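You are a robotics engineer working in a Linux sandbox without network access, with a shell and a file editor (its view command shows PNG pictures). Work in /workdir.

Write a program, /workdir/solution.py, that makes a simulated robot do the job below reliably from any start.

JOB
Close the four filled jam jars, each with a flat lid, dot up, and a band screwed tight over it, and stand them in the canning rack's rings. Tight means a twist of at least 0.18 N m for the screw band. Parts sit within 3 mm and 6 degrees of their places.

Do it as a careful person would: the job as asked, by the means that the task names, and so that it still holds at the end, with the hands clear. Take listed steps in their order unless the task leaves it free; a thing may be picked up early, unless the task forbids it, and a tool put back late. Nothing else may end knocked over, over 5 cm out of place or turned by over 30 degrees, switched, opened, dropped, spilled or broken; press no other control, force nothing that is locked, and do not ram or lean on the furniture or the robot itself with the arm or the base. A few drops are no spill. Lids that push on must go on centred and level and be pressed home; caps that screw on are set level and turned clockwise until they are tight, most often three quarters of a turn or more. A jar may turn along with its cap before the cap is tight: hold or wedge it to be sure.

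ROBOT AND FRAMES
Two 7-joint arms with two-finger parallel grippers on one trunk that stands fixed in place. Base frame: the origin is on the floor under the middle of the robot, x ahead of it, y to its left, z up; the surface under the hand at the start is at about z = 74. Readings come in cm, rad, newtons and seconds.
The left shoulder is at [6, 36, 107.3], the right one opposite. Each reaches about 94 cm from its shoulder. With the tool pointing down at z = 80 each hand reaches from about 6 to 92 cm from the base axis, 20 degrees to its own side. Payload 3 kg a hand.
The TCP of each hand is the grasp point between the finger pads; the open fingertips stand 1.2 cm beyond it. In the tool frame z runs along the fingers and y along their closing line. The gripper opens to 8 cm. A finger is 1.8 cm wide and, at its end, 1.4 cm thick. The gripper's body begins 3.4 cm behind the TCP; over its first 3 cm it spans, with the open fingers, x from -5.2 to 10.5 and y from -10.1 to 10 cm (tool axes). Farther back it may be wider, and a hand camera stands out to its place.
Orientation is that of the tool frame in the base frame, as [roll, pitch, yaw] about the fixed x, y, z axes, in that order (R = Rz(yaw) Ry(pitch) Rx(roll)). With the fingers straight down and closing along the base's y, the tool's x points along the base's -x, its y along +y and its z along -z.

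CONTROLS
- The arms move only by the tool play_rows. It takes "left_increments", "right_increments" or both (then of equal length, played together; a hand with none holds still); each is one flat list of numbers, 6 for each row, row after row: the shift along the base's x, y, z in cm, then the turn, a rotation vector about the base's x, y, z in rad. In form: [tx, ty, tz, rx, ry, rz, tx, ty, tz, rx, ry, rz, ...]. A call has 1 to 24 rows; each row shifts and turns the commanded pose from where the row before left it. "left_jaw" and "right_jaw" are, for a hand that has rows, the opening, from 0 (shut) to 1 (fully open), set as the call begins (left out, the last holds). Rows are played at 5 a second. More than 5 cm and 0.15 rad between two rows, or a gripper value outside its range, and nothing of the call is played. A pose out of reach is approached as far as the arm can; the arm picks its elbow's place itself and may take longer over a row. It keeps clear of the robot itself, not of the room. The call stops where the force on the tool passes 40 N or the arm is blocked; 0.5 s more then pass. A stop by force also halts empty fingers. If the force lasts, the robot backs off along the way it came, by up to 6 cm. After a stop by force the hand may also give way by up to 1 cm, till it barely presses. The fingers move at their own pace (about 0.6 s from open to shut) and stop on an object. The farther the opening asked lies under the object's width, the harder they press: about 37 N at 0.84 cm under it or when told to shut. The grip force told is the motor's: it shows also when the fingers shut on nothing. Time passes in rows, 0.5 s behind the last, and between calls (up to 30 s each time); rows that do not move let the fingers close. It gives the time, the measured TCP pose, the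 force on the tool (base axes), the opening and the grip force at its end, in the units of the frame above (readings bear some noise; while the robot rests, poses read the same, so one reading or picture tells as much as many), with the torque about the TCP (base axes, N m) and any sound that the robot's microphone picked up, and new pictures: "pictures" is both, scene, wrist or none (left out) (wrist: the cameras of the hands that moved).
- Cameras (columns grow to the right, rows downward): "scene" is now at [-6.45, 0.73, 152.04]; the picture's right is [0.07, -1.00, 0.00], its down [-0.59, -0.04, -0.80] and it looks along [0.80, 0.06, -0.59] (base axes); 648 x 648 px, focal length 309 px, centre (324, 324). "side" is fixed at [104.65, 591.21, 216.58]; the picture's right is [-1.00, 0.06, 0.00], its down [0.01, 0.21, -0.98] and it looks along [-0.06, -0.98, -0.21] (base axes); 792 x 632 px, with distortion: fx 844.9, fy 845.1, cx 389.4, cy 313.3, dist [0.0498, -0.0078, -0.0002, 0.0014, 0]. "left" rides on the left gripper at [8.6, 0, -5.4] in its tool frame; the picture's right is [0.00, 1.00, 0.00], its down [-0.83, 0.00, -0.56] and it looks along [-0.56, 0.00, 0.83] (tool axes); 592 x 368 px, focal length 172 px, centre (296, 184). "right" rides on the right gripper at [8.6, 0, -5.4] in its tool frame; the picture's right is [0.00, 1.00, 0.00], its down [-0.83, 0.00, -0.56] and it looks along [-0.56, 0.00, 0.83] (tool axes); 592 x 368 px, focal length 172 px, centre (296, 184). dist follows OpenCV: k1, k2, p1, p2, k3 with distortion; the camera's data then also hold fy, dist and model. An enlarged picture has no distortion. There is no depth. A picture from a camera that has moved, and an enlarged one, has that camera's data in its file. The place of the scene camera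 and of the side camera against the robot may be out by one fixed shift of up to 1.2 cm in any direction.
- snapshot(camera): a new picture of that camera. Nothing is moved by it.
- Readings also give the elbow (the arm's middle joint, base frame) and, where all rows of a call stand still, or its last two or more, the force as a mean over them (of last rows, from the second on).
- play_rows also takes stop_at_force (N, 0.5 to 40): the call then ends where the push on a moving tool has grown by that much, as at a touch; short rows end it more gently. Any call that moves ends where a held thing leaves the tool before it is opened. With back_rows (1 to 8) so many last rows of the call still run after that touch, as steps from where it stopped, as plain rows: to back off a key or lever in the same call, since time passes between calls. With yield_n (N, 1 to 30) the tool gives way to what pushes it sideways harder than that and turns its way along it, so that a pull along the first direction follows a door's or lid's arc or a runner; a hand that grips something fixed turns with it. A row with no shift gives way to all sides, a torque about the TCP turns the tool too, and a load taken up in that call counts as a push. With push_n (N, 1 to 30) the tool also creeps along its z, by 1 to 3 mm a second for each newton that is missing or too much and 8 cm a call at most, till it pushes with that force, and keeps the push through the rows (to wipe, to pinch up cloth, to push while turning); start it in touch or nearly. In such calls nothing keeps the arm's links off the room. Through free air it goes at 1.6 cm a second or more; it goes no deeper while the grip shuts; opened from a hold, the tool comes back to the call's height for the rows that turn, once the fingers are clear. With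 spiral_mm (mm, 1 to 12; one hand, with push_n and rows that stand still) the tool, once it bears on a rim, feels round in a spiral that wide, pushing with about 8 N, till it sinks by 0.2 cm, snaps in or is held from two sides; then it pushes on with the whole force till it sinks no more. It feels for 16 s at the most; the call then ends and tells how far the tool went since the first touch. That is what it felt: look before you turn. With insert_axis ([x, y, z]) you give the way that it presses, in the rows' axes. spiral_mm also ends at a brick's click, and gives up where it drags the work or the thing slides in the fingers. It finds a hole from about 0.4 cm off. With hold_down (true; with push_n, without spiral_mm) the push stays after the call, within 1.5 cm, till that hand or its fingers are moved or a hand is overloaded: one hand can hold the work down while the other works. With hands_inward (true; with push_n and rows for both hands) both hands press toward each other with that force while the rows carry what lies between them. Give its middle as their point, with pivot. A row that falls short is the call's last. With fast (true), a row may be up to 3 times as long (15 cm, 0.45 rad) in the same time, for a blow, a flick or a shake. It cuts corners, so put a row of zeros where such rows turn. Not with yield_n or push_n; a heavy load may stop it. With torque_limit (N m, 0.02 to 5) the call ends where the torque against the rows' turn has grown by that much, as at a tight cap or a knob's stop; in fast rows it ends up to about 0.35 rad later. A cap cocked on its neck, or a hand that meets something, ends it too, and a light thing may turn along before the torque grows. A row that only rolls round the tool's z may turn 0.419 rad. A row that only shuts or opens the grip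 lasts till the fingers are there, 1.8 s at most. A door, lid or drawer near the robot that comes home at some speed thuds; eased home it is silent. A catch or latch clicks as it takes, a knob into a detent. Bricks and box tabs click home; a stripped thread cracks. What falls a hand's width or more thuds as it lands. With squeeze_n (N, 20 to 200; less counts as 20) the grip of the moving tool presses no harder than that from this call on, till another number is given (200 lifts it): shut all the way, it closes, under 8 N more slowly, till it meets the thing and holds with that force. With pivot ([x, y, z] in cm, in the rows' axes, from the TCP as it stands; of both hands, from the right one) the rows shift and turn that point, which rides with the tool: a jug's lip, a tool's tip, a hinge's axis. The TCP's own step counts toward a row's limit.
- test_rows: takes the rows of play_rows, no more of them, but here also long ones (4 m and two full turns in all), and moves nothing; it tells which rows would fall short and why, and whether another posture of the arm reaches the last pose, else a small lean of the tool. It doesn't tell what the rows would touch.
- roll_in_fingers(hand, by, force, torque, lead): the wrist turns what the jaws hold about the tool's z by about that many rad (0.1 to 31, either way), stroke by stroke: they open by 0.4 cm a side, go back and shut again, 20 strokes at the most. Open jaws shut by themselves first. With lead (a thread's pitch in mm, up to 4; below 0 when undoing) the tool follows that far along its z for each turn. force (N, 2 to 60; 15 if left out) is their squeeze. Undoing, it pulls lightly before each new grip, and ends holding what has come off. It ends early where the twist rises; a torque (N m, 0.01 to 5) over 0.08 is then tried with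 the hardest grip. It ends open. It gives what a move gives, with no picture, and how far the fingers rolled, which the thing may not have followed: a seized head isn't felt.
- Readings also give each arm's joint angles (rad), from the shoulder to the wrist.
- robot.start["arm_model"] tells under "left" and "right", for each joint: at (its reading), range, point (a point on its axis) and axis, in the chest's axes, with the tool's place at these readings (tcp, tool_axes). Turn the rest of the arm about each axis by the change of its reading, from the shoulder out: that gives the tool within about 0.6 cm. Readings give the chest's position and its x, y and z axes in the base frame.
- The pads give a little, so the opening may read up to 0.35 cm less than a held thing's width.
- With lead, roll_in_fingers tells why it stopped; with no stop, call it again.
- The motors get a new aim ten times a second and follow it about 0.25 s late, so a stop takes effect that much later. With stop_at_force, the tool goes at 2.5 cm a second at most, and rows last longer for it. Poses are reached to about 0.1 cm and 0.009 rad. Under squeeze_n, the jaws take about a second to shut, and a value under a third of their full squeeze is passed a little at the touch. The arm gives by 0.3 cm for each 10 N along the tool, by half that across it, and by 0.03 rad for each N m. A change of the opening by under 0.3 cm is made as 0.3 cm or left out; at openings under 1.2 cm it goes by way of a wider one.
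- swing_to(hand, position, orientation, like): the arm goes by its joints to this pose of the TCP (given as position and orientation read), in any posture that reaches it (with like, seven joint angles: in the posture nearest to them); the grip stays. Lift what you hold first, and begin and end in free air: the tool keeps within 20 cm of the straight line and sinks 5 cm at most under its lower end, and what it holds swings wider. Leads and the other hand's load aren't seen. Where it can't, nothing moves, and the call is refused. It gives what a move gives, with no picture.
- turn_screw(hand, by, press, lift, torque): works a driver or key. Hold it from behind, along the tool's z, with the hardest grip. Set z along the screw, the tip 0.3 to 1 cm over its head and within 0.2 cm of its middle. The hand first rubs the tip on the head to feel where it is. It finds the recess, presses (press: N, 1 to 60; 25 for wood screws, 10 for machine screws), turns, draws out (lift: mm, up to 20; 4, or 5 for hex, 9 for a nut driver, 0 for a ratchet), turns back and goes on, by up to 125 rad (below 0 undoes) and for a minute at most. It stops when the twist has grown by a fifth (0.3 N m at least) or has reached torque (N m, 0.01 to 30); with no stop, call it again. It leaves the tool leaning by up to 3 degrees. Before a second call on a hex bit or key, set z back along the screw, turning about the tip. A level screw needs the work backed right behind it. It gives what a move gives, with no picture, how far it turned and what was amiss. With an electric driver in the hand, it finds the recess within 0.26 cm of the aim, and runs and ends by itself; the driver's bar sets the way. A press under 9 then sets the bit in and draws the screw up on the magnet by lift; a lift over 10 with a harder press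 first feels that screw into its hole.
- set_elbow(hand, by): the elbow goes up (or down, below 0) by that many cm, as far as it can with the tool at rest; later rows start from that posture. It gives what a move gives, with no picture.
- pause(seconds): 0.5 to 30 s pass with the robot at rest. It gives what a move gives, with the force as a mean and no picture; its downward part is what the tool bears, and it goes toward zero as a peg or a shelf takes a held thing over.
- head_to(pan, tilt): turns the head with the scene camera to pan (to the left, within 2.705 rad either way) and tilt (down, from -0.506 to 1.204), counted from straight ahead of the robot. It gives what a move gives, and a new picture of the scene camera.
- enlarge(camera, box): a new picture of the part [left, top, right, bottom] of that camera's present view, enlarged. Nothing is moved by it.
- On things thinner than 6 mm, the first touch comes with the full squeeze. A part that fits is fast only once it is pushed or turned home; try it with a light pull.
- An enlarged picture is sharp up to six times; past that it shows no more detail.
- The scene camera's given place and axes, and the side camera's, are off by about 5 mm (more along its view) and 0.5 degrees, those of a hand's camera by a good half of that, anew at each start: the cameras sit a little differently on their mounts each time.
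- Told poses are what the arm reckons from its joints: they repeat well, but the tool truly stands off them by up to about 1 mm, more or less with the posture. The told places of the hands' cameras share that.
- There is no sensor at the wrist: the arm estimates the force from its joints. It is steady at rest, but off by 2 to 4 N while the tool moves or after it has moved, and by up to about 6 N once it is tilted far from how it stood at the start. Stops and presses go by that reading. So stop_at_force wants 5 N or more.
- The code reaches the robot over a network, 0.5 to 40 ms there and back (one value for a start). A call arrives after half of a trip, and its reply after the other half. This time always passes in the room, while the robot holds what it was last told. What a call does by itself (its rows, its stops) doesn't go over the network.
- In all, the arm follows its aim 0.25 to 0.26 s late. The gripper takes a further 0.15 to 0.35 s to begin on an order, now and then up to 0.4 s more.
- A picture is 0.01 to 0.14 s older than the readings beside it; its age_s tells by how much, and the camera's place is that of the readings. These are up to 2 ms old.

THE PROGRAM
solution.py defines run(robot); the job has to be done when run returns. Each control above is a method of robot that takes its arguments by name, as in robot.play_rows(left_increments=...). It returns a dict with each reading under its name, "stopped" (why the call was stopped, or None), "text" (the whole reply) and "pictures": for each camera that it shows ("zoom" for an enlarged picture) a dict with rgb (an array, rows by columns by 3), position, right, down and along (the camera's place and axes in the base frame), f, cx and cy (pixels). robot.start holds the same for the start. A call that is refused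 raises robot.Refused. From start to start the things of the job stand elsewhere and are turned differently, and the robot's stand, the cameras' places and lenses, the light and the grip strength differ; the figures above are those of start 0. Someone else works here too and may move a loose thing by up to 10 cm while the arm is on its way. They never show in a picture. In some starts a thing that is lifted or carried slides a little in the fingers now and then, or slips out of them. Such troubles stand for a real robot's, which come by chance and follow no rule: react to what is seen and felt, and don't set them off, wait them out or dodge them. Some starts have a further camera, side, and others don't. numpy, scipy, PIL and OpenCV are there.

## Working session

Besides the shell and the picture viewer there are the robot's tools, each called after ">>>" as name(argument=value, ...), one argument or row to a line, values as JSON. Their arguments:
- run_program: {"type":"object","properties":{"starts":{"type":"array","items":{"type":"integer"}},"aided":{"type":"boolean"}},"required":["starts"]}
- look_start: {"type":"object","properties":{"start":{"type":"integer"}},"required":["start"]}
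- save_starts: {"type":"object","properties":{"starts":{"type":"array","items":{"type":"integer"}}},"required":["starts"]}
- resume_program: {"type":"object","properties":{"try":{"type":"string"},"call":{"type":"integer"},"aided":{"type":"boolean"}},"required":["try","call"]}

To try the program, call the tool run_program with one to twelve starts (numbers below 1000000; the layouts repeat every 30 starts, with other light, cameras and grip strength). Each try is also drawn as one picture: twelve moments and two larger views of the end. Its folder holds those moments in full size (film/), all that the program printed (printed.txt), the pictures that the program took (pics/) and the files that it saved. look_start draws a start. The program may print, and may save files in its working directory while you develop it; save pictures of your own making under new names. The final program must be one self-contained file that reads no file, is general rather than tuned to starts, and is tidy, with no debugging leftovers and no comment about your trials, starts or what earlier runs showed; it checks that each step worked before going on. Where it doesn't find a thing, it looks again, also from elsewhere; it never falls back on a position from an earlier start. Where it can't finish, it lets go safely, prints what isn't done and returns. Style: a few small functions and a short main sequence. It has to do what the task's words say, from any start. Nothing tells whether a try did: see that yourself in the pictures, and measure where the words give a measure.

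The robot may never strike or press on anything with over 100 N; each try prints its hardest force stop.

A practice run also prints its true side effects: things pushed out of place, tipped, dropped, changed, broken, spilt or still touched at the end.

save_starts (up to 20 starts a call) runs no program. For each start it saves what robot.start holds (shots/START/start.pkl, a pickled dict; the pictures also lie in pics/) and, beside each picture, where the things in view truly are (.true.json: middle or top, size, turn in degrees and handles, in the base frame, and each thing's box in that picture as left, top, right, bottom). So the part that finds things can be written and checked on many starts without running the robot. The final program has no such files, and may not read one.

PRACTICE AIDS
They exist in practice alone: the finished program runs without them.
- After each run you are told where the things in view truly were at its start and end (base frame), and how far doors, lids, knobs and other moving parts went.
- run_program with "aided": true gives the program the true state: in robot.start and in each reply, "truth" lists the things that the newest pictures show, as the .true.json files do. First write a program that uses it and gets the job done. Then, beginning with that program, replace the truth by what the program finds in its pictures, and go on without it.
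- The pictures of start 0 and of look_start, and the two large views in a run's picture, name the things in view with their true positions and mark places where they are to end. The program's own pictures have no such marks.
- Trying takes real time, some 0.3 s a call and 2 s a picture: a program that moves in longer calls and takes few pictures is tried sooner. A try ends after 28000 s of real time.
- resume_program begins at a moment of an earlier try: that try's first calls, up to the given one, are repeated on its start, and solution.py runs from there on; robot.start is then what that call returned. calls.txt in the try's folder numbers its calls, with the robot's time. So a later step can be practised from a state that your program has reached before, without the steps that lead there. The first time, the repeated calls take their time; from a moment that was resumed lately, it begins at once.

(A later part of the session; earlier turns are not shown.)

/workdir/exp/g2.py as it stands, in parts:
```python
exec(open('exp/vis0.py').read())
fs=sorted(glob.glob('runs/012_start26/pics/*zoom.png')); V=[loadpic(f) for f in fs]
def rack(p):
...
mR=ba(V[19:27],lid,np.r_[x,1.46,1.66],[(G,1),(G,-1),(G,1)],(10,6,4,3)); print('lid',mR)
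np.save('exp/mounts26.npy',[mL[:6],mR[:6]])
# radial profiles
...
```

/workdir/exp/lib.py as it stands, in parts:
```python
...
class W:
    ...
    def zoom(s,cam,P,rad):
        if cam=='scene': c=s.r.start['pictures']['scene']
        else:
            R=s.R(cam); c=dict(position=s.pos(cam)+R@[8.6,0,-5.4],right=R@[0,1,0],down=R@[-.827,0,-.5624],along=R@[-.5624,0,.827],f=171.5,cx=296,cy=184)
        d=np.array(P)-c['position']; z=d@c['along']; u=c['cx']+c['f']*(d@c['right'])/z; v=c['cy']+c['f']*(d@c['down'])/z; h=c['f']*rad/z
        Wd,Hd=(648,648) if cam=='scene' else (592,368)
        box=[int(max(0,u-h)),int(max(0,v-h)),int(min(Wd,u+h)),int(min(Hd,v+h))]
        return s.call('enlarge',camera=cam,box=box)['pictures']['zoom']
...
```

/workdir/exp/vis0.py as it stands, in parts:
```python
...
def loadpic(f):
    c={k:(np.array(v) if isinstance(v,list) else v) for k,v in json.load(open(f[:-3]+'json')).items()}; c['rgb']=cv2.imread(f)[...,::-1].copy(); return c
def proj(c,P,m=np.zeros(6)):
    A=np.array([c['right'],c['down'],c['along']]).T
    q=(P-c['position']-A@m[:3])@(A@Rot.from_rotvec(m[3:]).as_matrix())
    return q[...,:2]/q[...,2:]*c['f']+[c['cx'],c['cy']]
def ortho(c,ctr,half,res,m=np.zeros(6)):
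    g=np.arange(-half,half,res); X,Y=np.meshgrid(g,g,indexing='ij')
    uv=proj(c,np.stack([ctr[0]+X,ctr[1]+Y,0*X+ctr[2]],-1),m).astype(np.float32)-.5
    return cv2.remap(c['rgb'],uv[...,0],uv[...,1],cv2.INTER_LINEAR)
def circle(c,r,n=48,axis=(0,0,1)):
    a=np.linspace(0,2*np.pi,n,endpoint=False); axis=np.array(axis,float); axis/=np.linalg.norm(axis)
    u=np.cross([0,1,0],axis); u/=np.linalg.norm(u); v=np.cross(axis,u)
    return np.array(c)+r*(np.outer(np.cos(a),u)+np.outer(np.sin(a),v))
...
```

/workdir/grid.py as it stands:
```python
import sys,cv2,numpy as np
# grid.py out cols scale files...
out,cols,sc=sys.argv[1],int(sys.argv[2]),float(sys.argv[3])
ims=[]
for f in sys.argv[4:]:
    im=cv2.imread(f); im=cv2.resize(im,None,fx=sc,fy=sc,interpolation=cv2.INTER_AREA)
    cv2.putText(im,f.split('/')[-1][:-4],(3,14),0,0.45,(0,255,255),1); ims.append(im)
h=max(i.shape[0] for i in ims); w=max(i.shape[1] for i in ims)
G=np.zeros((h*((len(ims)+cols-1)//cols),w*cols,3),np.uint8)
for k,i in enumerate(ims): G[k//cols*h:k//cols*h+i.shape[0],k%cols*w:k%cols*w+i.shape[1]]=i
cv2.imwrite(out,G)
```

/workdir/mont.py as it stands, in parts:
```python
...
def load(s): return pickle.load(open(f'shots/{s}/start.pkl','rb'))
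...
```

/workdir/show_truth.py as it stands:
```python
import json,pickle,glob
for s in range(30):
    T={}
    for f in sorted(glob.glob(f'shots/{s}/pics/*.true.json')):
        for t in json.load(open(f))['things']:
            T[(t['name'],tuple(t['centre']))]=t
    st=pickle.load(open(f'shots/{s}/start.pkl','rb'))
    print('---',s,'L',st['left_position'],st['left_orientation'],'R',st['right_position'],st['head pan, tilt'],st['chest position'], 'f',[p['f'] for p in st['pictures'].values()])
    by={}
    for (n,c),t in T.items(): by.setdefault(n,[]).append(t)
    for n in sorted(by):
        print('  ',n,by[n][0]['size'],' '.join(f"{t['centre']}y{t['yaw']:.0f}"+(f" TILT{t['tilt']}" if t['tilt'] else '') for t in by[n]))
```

View /workdir/v/a.png

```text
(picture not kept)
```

```bash
cd /workdir && ls runs/005_start26/pics/*.png | tr '\n' ' ' && python3 grid.py v/a.png 3 0.8 $(ls runs/005_start26/pics/*_{right,left,zoom}.png 2>/dev/null | sort | tail -n 12) && python3 - <<'E'
import json,glob
names=set()
for f in glob.glob('shots/*/pics/*.true.json'):
    for t in json.load(open(f))['things']: names.add(t['name'])
print(names)
print(open('shots/0/pics/000_left.json').read())
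E
```

```text
runs/005_start26/pics/000_left.png runs/005_start26/pics/000_right.png runs/005_start26/pics/000_scene.png runs/005_start26/pics/000_side.png runs/005_start26/pics/007_zoom.png runs/005_start26/pics/016_zoom.png runs/005_start26/pics/023_zoom.png runs/005_start26/pics/027_zoom.png runs/005_start26/pics/029_zoom.png runs/005_start26/pics/033_zoom.png runs/005_start26/pics/040_zoom.png runs/005_start26/pics/044_zoom.png runs/005_start26/pics/046_zoom.png {'canning rack', 'flat jar lid', 'canning board', 'filled jam jar', 'screw band', 'canning leaflet', 'lid stand'}
{"position": [46.7, 28.39, 108.4], "right": [0.0012, 1.0, 0.0002], "down": [0.827, -0.0012, 0.5624], "along": [0.5624, -0.0005, -0.827], "f": 171.5, "cx": 296.0, "cy": 184.0, "age_s": 0.031}
```

View /workdir/v/a.png

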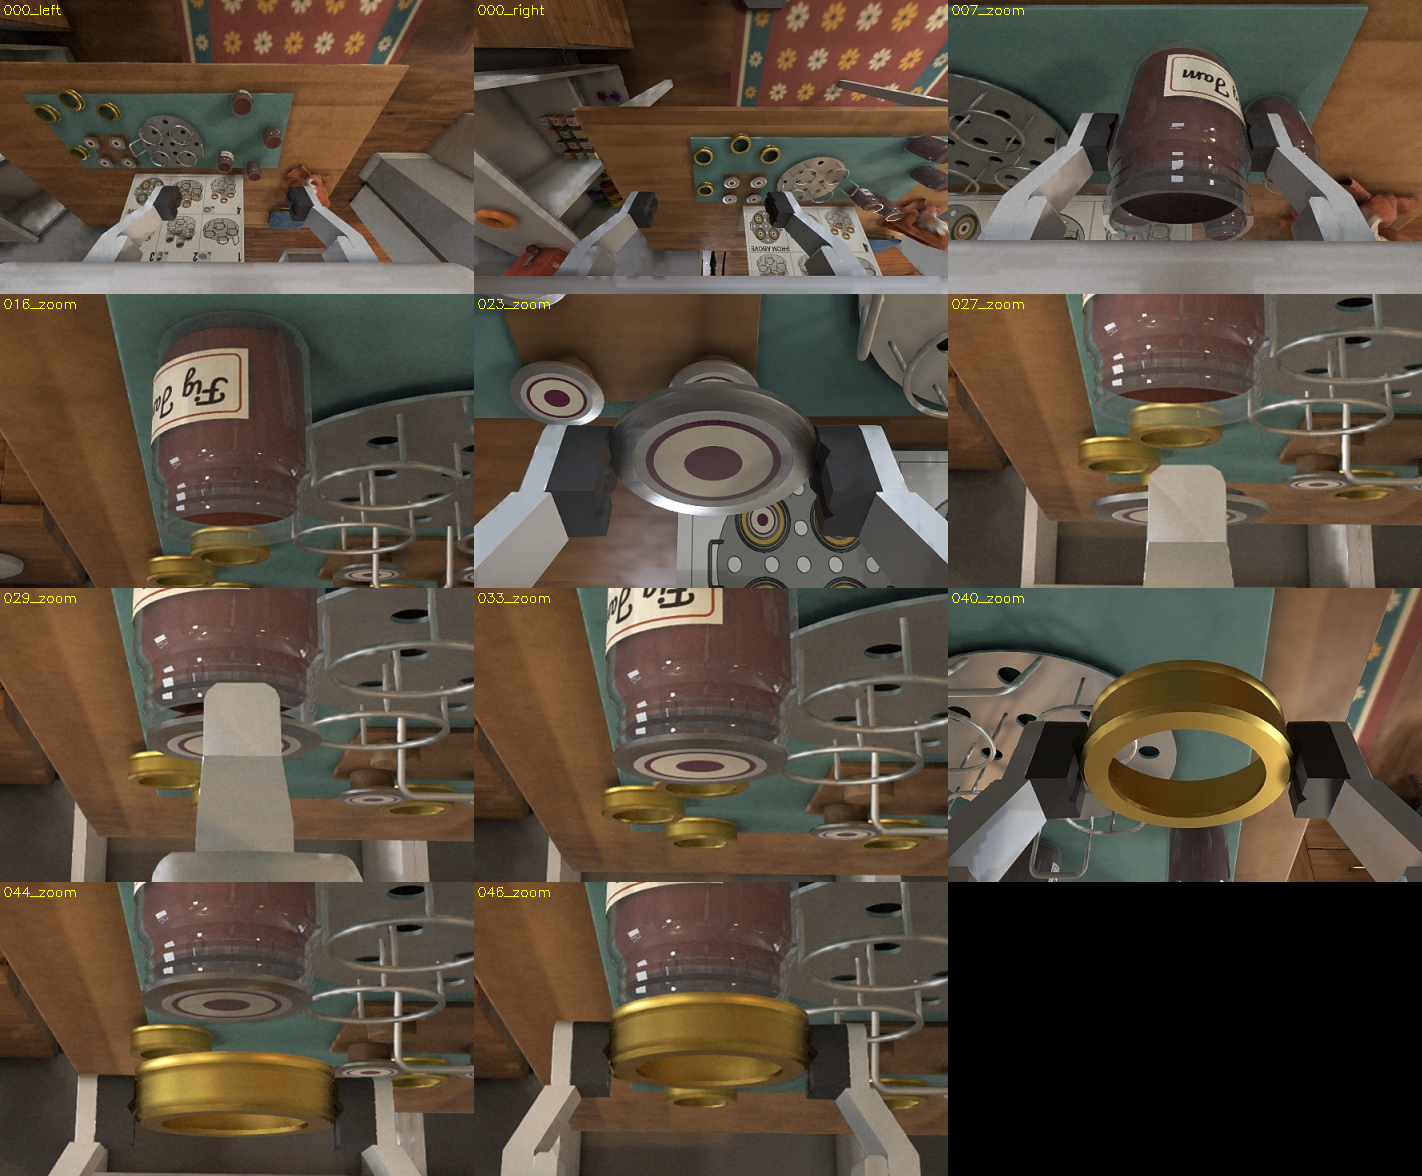

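```bash
cd /workdir && python3 show_truth.py | grep -i leaflet | awk '{printf "%d:%s %s %s %s %s %s %s | ", NR-1,$3,$4,$5,$6,$7,$8,$9}' ; echo; cat > exp/col.py <<'E'
exec(open('exp/vis0.py').read())
import pickle
def samp(c,P):
    uv=proj(c,np.array(P,float).reshape(-1,3))-.5
    ok=(uv[:,0]>2)&(uv[:,0]<589)&(uv[:,1]>2)&(uv[:,1]<225)
    if not ok.any(): return np.zeros((0,3))
    uv=uv[ok].astype(np.float32); return cv2.remap(c['rgb'].astype(np.float32),uv[None,:,0],uv[None,:,1],cv2.INTER_LINEAR)[0]
def chroma(x): l=np.log(x+4); return np.stack([l[...,0]-l[...,1],l[...,2]-l[...,1],l[...,1]],-1)
for s in range(30):
    T={}
    for f in sorted(glob.glob(f'shots/{s}/pics/*.true.json')):
        for t in json.load(open(f))['things']: T[(t['name'],tuple(t['centre']))]=t
    T=list(T.values()); get=lambda n:[np.array(t['centre']) for t in T if n in t['name'] and t['tilt']==0]
    for h in ('left','right'):
        c=loadpic(f'shots/{s}/pics/000_{h}.png'); rack=get('rack')[0]
        b=(get('board') or [rack-[2.2,0,0]])[0]
        g=np.array([[b[0]+x,b[1]+y,74.8] for x in np.arange(-12,12,2.) for y in np.arange(-34,34,2.)]); B=np.median(samp(c,g),0); cb=chroma(B)
        out=f'{s:2d} {h[0]} B{B.round()} {cb.round(2)}'
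        for nm,P in (('tab',[[b[0]-15,y,74] for y in range(-30,30)]),('jam',[p+[0,0,2.7] for p in get('jam')]),('rack',circle(rack-[0,0,1.7],9,30)),('gold',[circle(p+[0,0,.7],2.25,12) for p in get('band')])):
            v=samp(c,P) if len(P) else []
            if len(v): out+=f' {nm}{(np.median(chroma(v),0)-cb).round(2)}'
        if s%2==0 or s>20: print(out)
E
python3 exp/col.py
```

```text
0:[42.0, 19.3, 26.5] [99.8, 14.9, 87.3]y-94  | 1:[42.0, 19.3, 26.5] [100.9, -3.9, 87.3]y-92  | 2:[42.0, 19.3, 26.5] [98.3, 16.6, 87.3]y-90  | 3:[42.0, 19.3, 26.5] [100.3, 6.1, 87.3]y-90  | 4:[42.0, 19.3, 26.5] [99.8, 3.0, 87.3]y-88  | 
 0 l B[66. 77. 69.] [-0.15 -0.11  4.4 ] tab[ 0.5  -0.43 -0.14] jam[ 0.81 -0.1  -0.84] rack[0.21 0.01 0.01] gold[ 0.38 -0.62 -0.15]
 0 r B[64. 79. 69.] [-0.19 -0.12  4.42] tab[ 0.54 -0.4  -0.14] jam[ 0.74 -0.08 -0.75] rack[ 0.28 -0.01  0.11] gold[ 0.39 -0.49 -0.01]
 2 l B[60. 72. 66.] [-0.16 -0.08  4.33] tab[ 0.5  -0.45 -0.06] jam[ 0.8  -0.15 -0.82] rack[ 0.18 -0.   -0.01] gold[ 0.27 -0.59 -0.25]
 2 r B[66. 78. 70.] [-0.15 -0.1   4.4 ] tab[ 0.5  -0.36 -0.05] jam[ 0.63 -0.08 -0.58] rack[ 0.24 -0.02  0.05] gold[ 0.35 -0.48 -0.07]
 4 l B[68. 82. 70.] [-0.18 -0.15  4.45] tab[ 0.53 -0.45 -0.17] jam[ 0.78 -0.14 -0.92] rack[ 0.23 -0.01  0.05] gold[ 0.37 -0.57 -0.26]
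 4 r B[65. 75. 64.] [-0.14 -0.16  4.38] tab[ 0.53 -0.42 -0.15] jam[ 0.73 -0.11 -0.88] rack[ 0.22 -0.01  0.05] gold[ 0.36 -0.46  0.02]
 6 l B[66. 82. 77.] [-0.21 -0.06  4.46] tab[ 0.53 -0.4  -0.12] jam[ 0.78 -0.09 -0.87] rack[0.23 0.02 0.14] gold[ 0.38 -0.55 -0.03]
 6 r B[73. 86. 78.] [-0.15 -0.1   4.5 ] tab[ 0.51 -0.39 -0.1 ] rack[ 0.29 -0.02  0.08] gold[ 0.38 -0.56 -0.04]
 8 l B[63. 73. 71.] [-0.14 -0.03  4.35] tab[ 0.53 -0.43 -0.21] jam[ 0.8  -0.12 -0.84] rack[ 0.2   0.01 -0.04] gold[ 0.43 -0.58 -0.31]
 8 r B[ 91. 108.  99.] [-0.16 -0.09  4.72] tab[ 0.54 -0.37 -0.24] jam[ 0.49 -0.   -0.35] rack[ 0.31 -0.04  0.1 ] gold[ 0.38 -0.51  0.02]
10 l B[63. 74. 65.] [-0.15 -0.11  4.35] tab[ 0.51 -0.43 -0.13] jam[ 0.75 -0.12 -0.74] rack[0.18 0.02 0.03] gold[ 0.38 -0.43 -0.41]
10 r B[ 84. 100.  85.] [-0.16 -0.15  4.64] tab[ 0.53 -0.4  -0.17] jam[ 0.4   0.05 -0.29] rack[ 0.26 -0.01  0.09] gold[ 0.35 -0.48 -0.1 ]
12 l B[81. 95. 82.] [-0.16 -0.14  4.6 ] tab[ 0.53 -0.41 -0.16] jam[ 0.77 -0.1  -0.83] rack[0.23 0.   0.12] gold[ 0.33 -0.44 -0.11]
12 r B[76. 88. 75.] [-0.14 -0.15  4.52] tab[ 0.53 -0.4  -0.16] jam[ 0.74 -0.08 -0.83] rack[ 0.24 -0.02  0.1 ] gold[ 0.36 -0.39 -0.11]
14 l B[76. 79. 68.] [-0.03 -0.14  4.41] tab[ 0.45 -0.44 -0.11] jam[ 0.71 -0.12 -0.76] rack[ 0.13  0.01 -0.03] gold[ 0.26 -0.56 -0.26]
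14 r B[ 92. 101.  89.] [-0.09 -0.12  4.66] tab[ 0.45 -0.38 -0.23] rack[ 0.22 -0.06  0.13] gold[ 0.3  -0.53 -0.24]
16 l B[55. 66. 57.] [-0.17 -0.14  4.25] tab[ 0.56 -0.44 -0.19] jam[ 0.81 -0.11 -0.83] rack[ 0.26 -0.    0.09] gold[ 0.38 -0.52  0.02]
16 r B[63. 76. 68.] [-0.18 -0.11  4.38] tab[ 0.54 -0.42 -0.19] jam[ 0.73 -0.09 -0.8 ] rack[ 0.27 -0.    0.09] gold[ 0.35 -0.43 -0.08]
18 l B[64. 73. 64.] [-0.12 -0.12  4.34] tab[ 0.5  -0.42 -0.15] jam[ 0.77 -0.1  -0.79] rack[ 0.18  0.03 -0.01] gold[ 0.29 -0.47 -0.21]
18 r B[88. 99. 85.] [-0.11 -0.14  4.64] tab[ 0.47 -0.37 -0.08] jam[ 0.63 -0.08 -0.56] rack[ 0.22 -0.01  0.22] gold[ 0.28 -0.42  0.08]
20 l B[60. 74. 69.] [-0.2  -0.07  4.36] tab[ 0.54 -0.43 -0.17] jam[ 0.79 -0.1  -0.83] rack[0.23 0.01 0.06] gold[ 0.4  -0.58 -0.2 ]
20 r B[68. 84. 76.] [-0.2  -0.1   4.47] tab[ 0.52 -0.39 -0.09] jam[ 0.74 -0.09 -0.84] rack[ 0.26 -0.    0.18] gold[ 0.39 -0.56  0.05]
21 l B[78. 98. 94.] [-0.22 -0.04  4.63] tab[ 0.55 -0.39 -0.23] jam[ 0.79 -0.16 -0.87] rack[0.25 0.   0.05] gold[ 0.46 -0.5  -0.37]
21 r B[72. 91. 85.] [-0.22 -0.06  4.55] tab[ 0.55 -0.38 -0.15] jam[ 0.68 -0.05 -0.69] rack[ 0.26 -0.01  0.1 ] gold[ 0.4  -0.52 -0.04]
22 l B[62. 73. 64.] [-0.14 -0.12  4.34] tab[ 0.47 -0.46 -0.1 ] jam[ 0.74 -0.14 -0.75] rack[ 0.14  0.01 -0.05] gold[ 0.32 -0.58 -0.24]
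22 r B[75. 93. 82.] [-0.2  -0.12  4.57] tab[ 0.55 -0.42 -0.17] jam[ 0.63 -0.06 -0.51] rack[ 0.32 -0.04  0.13] gold[ 0.36 -0.46 -0.13]
23 l B[70. 74. 61.] [-0.05 -0.18  4.35] tab[ 0.49 -0.45 -0.13] jam[ 0.73 -0.13 -0.73] rack[ 0.17 -0.01  0.  ] gold[ 0.29 -0.58 -0.1 ]
23 r B[79. 93. 78.] [-0.16 -0.17  4.58] tab[ 0.55 -0.39 -0.12] jam[ 0.7  -0.04 -0.63] rack[ 0.26 -0.01  0.06] gold[ 0.3  -0.37  0.02]
24 l B[68. 76. 66.] [-0.1  -0.13  4.38] tab[ 0.51 -0.44 -0.08] jam[ 0.67 -0.07 -0.67] rack[0.11 0.01 0.01] gold[ 0.34 -0.63 -0.33]
24 r B[91. 99. 81.] [-0.07 -0.2   4.63] tab[ 0.49 -0.36 -0.14] rack[ 0.29 -0.07  0.21] gold[ 0.31 -0.42 -0.06]
25 l B[63. 74. 65.] [-0.15 -0.12  4.36] tab[ 0.52 -0.43 -0.18] jam[ 0.79 -0.14 -0.78] rack[0.19 0.01 0.01] gold[ 0.35 -0.42 -0.23]
25 r B[78. 90. 78.] [-0.14 -0.14  4.54] tab[ 0.52 -0.39 -0.22] jam[ 0.7  -0.09 -0.66] rack[ 0.26 -0.02  0.15] gold[ 0.39 -0.41  0.15]
26 l B[68. 76. 67.] [-0.11 -0.12  4.38] tab[ 0.47 -0.42 -0.14] jam[ 0.71 -0.09 -0.68] rack[0.16 0.02 0.01] gold[ 0.29 -0.56 -0.24]
26 r B[74. 88. 80.] [-0.17 -0.1   4.53] tab[ 0.51 -0.38 -0.11] rack[ 0.3  -0.05  0.22] gold[ 0.35 -0.52  0.12]
27 l B[84. 99. 89.] [-0.16 -0.11  4.64] tab[ 0.51 -0.41 -0.16] jam[ 0.71 -0.06 -0.68] rack[ 0.21 -0.   -0.  ] gold[ 0.31 -0.5  -0.34]
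27 r B[113. 131. 113.] [-0.14 -0.14  4.91] tab[ 0.53 -0.38 -0.19] rack[ 0.26 -0.02  0.12] gold[ 0.36 -0.5  -0.09]
28 l B[ 86. 102.  93.] [-0.16 -0.09  4.66] tab[ 0.52 -0.42 -0.15] jam[ 0.76 -0.1  -0.83] rack[0.21 0.01 0.02] gold[ 0.37 -0.62 -0.27]
28 r B[80. 98. 87.] [-0.19 -0.11  4.62] tab[ 0.55 -0.4  -0.22] jam[ 0.71 -0.19 -0.75] rack[ 0.29 -0.04  0.03] gold[ 0.36 -0.46 -0.09]
29 l B[58. 66. 62.] [-0.12 -0.07  4.25] tab[ 0.48 -0.46 -0.09] jam[ 0.77 -0.12 -0.78] rack[ 0.16 -0.    0.05] gold[ 0.32 -0.6  -0.4 ]
29 r B[77. 90. 84.] [-0.15 -0.07  4.55] tab[ 0.49 -0.41 -0.08] jam[ 0.6  -0.07 -0.61] rack[ 0.28 -0.05  0.11] gold[ 0.36 -0.56 -0.09]
```

```bash
cd /workdir && cat > exp/col2.py <<'E'
exec(open('exp/vis0.py').read())
def chroma(x): l=np.log(x+4.); return np.stack([l[...,0]-l[...,1],l[...,2]-l[...,1],l[...,1]],-1)
rows=[]
for run,ks in (('013_start40',(1,12,8,9)),('013_start57',(1,12,8,9))):
    fs=sorted(glob.glob(f'runs/{run}/pics/*zoom.png'))
    for k in ks:
        c=loadpic(fs[k]); t=chroma(cv2.GaussianBlur(c['rgb'].astype(np.float32),(0,0),.8))
        if k in(1,12): m=t[...,0]<np.percentile(t[...,0],8)+.1; ref=np.median(t[m],0); print(run,k,ref,m.mean(),np.median(c['rgb'][m],0))
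        if k==1: refL=ref
        t=t-(ref if k==12 else refL)
        if k in (1,12,9) : rows.append(np.hstack([c['rgb'][...,::-1],cv2.applyColorMap(np.uint8((t[...,0]/1.4).clip(0,1)*255),cv2.COLORMAP_TURBO),cv2.applyColorMap(np.uint8(((t[...,1]+1.1)/1.4).clip(0,1)*255),cv2.COLORMAP_TURBO)]))
cv2.imwrite('v/a.png',np.vstack(rows[:5]))
E
python3 exp/col2.py; python3 - <<'E'
import json,glob
for s in range(30):
    for f in sorted(glob.glob(f'/workdir/shots/{s}/pics/*.true.json')):
        for t in json.load(open(f))['things']:
            if 'leaflet' in t['name']: print(s,t['centre'],t['yaw'],t['tilt'],end=' | ')
E
```

```text
013_start40 1 [-0.222 -0.124  4.558] 0.2895215188014101 [72. 91. 80.]
013_start40 12 [-0.182 -0.151  4.474] 0.29271169947121034 [69. 84. 71.]
013_start57 1 [-0.209 -0.131  4.59 ] 0.2777706374853114 [76. 94. 82.]
013_start57 12 [-0.205 -0.124  4.464] 0.3052842244418331 [66. 83. 73.]
9 [99.8, 14.9, 87.3] -94.0 0 | 9 [99.8, 14.9, 87.3] -94.0 0 | 9 [99.8, 14.9, 87.3] -94.0 0 | 10 [100.9, -3.9, 87.3] -92.0 0 | 10 [100.9, -3.9, 87.3] -92.0 0 | 10 [100.9, -3.9, 87.3] -92.0 0 | 11 [98.3, 16.6, 87.3] -90.0 0 | 11 [98.3, 16.6, 87.3] -90.0 0 | 11 [98.3, 16.6, 87.3] -90.0 0 | 11 [98.3, 16.6, 87.3] -90.0 0 | 22 [100.3, 6.1, 87.3] -90.0 0 | 22 [100.3, 6.1, 87.3] -90.0 0 | 22 [100.3, 6.1, 87.3] -90.0 0 | 22 [100.3, 6.1, 87.3] -90.0 0 | 25 [99.8, 3.0, 87.3] -88.0 0 | 25 [99.8, 3.0, 87.3] -88.0 0 | 25 [99.8, 3.0, 87.3] -88.0 0 | 
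```

View /workdir/v/a.png

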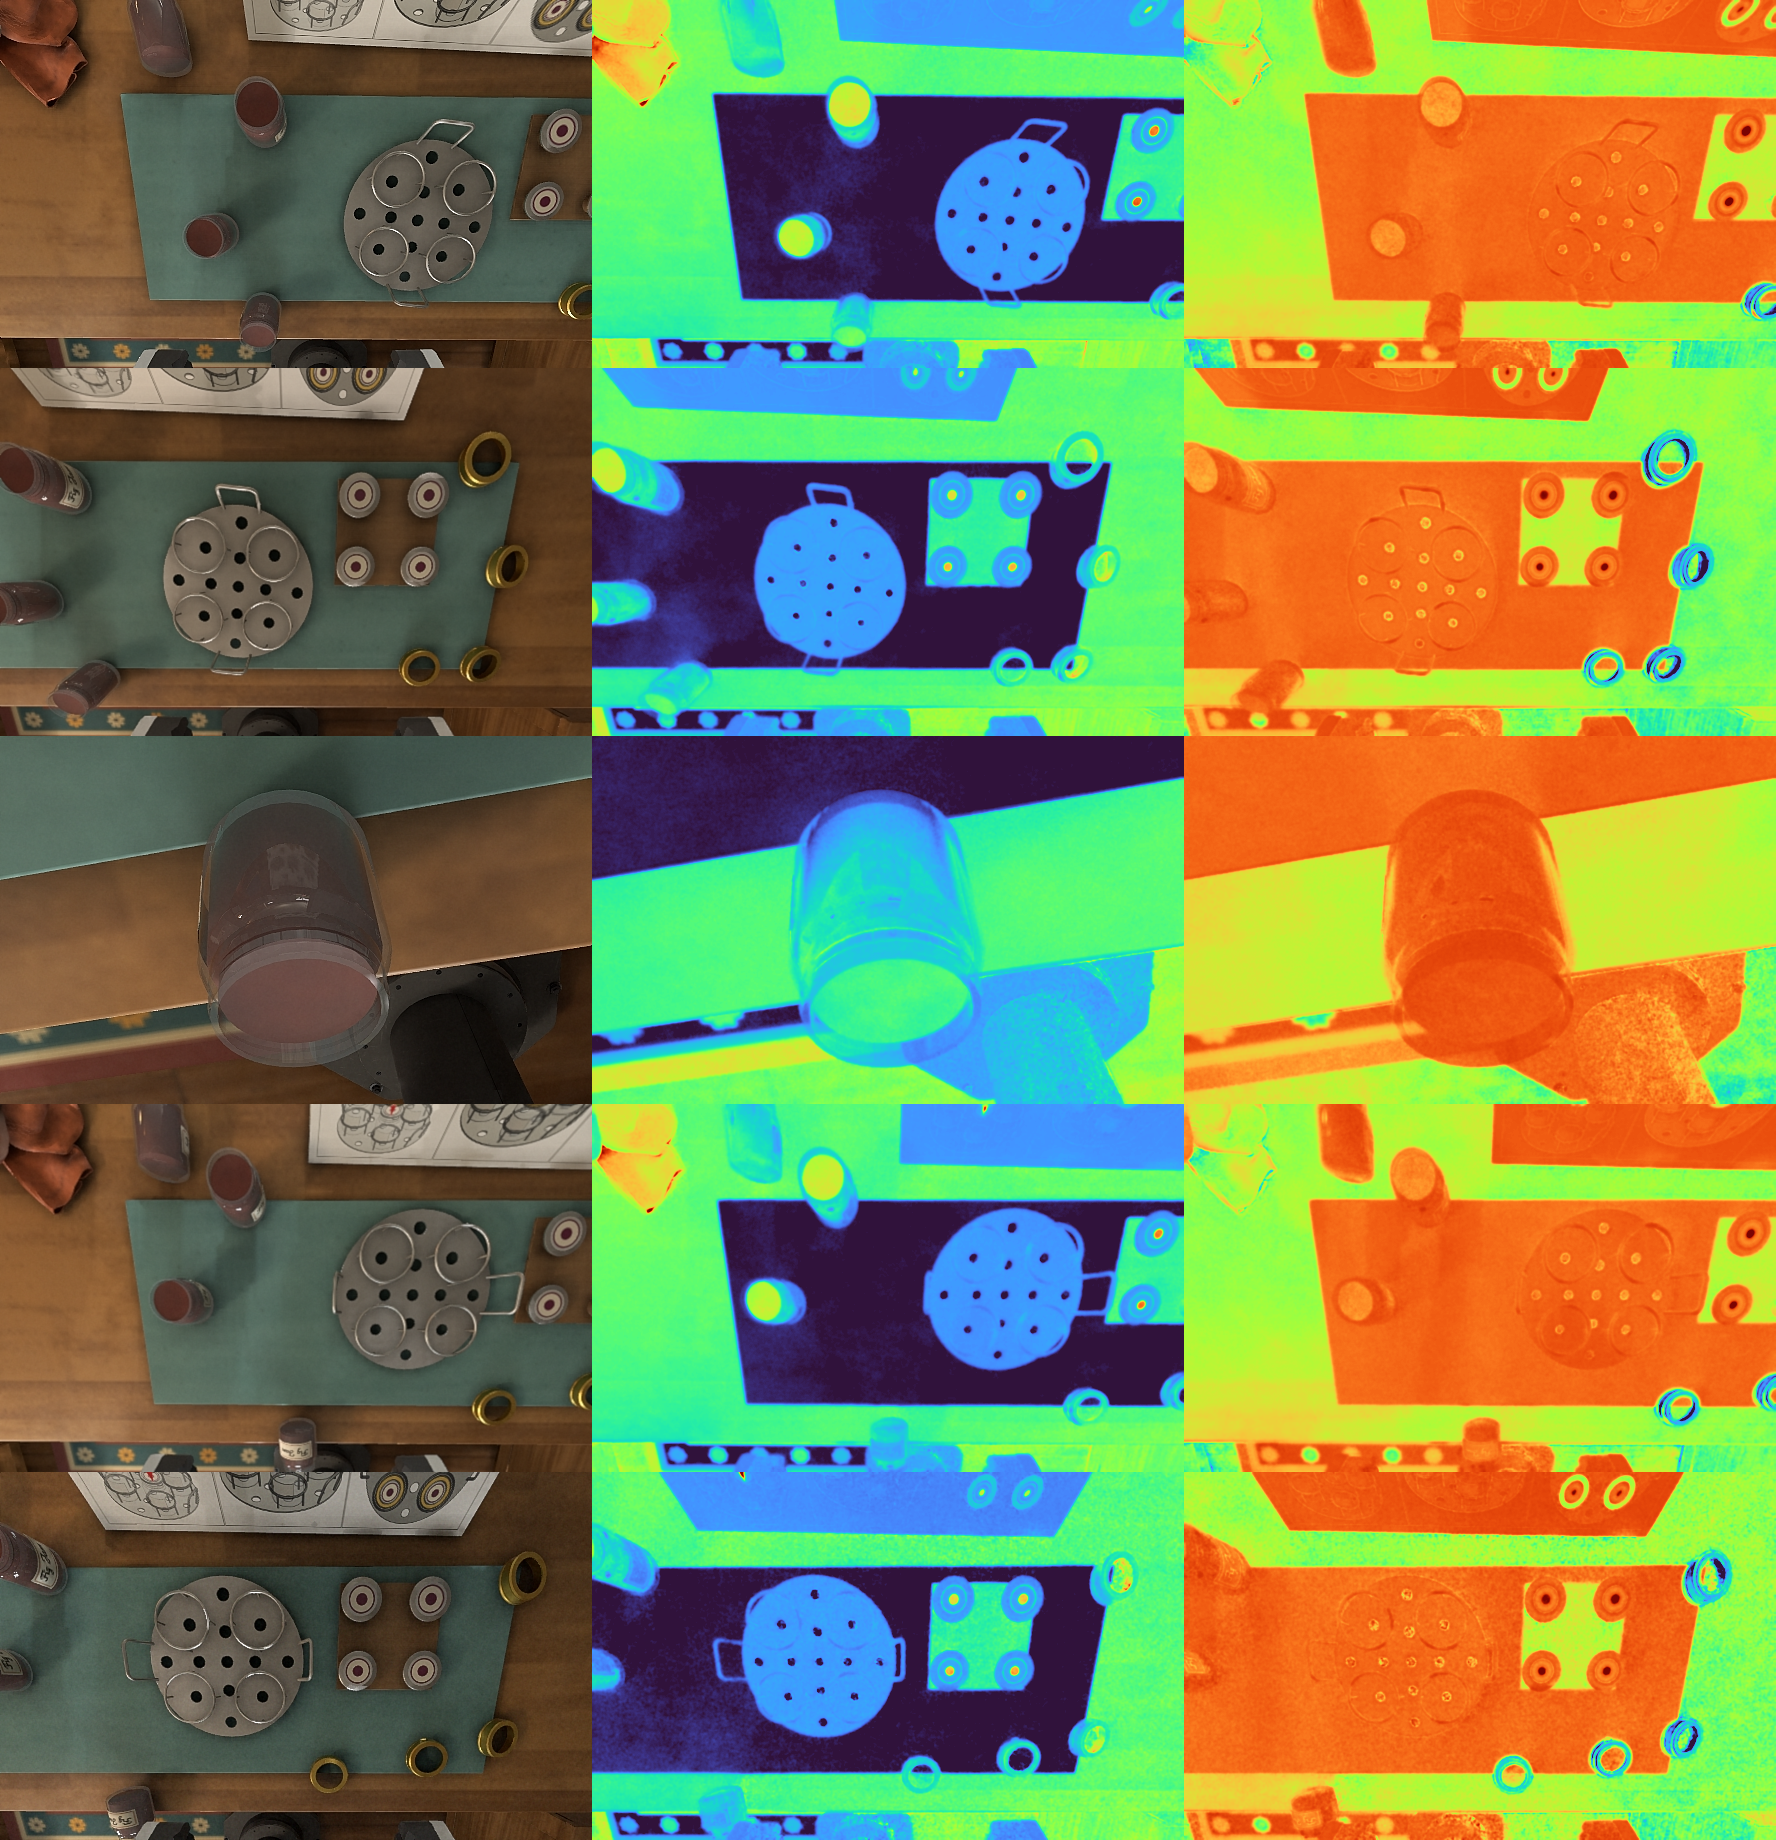

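```bash
cd /workdir
cat > exp/g3.py <<'E'
exec(open('exp/vis0.py').read())
fs=sorted(glob.glob('runs/012_start26/pics/*zoom.png')); V=[loadpic(f) for f in fs]; mL,mR=np.load('exp/mounts26.npy')
def med(vs,m,ctr,half,res):
    o=np.median([ortho(c,ctr,half,res,m) for c in vs],0).astype(np.uint8); n=o.shape[0]
    for g in np.arange(-int(half),half):
        i=int((g+half)/res); cv2.line(o,(i,0),(i,8 if g%5 else 16),(255,255,0)); cv2.line(o,(0,i),(8 if g%5 else 16,i),(255,255,0))
    cv2.putText(o,str(ctr[2]),(20,40),0,.7,(255,255,0),2); return o
ims=[med(V[:11],mL,[75.3,2,z],12.5,.045) for z in (77.6,78.0,78.4,78.8,79.2,79.5)]
cv2.imwrite('v/a.png',np.vstack([np.hstack(ims[:3]),np.hstack(ims[3:])])[...,::-1])
E
python3 exp/g3.py
```

```text
(no output)
```

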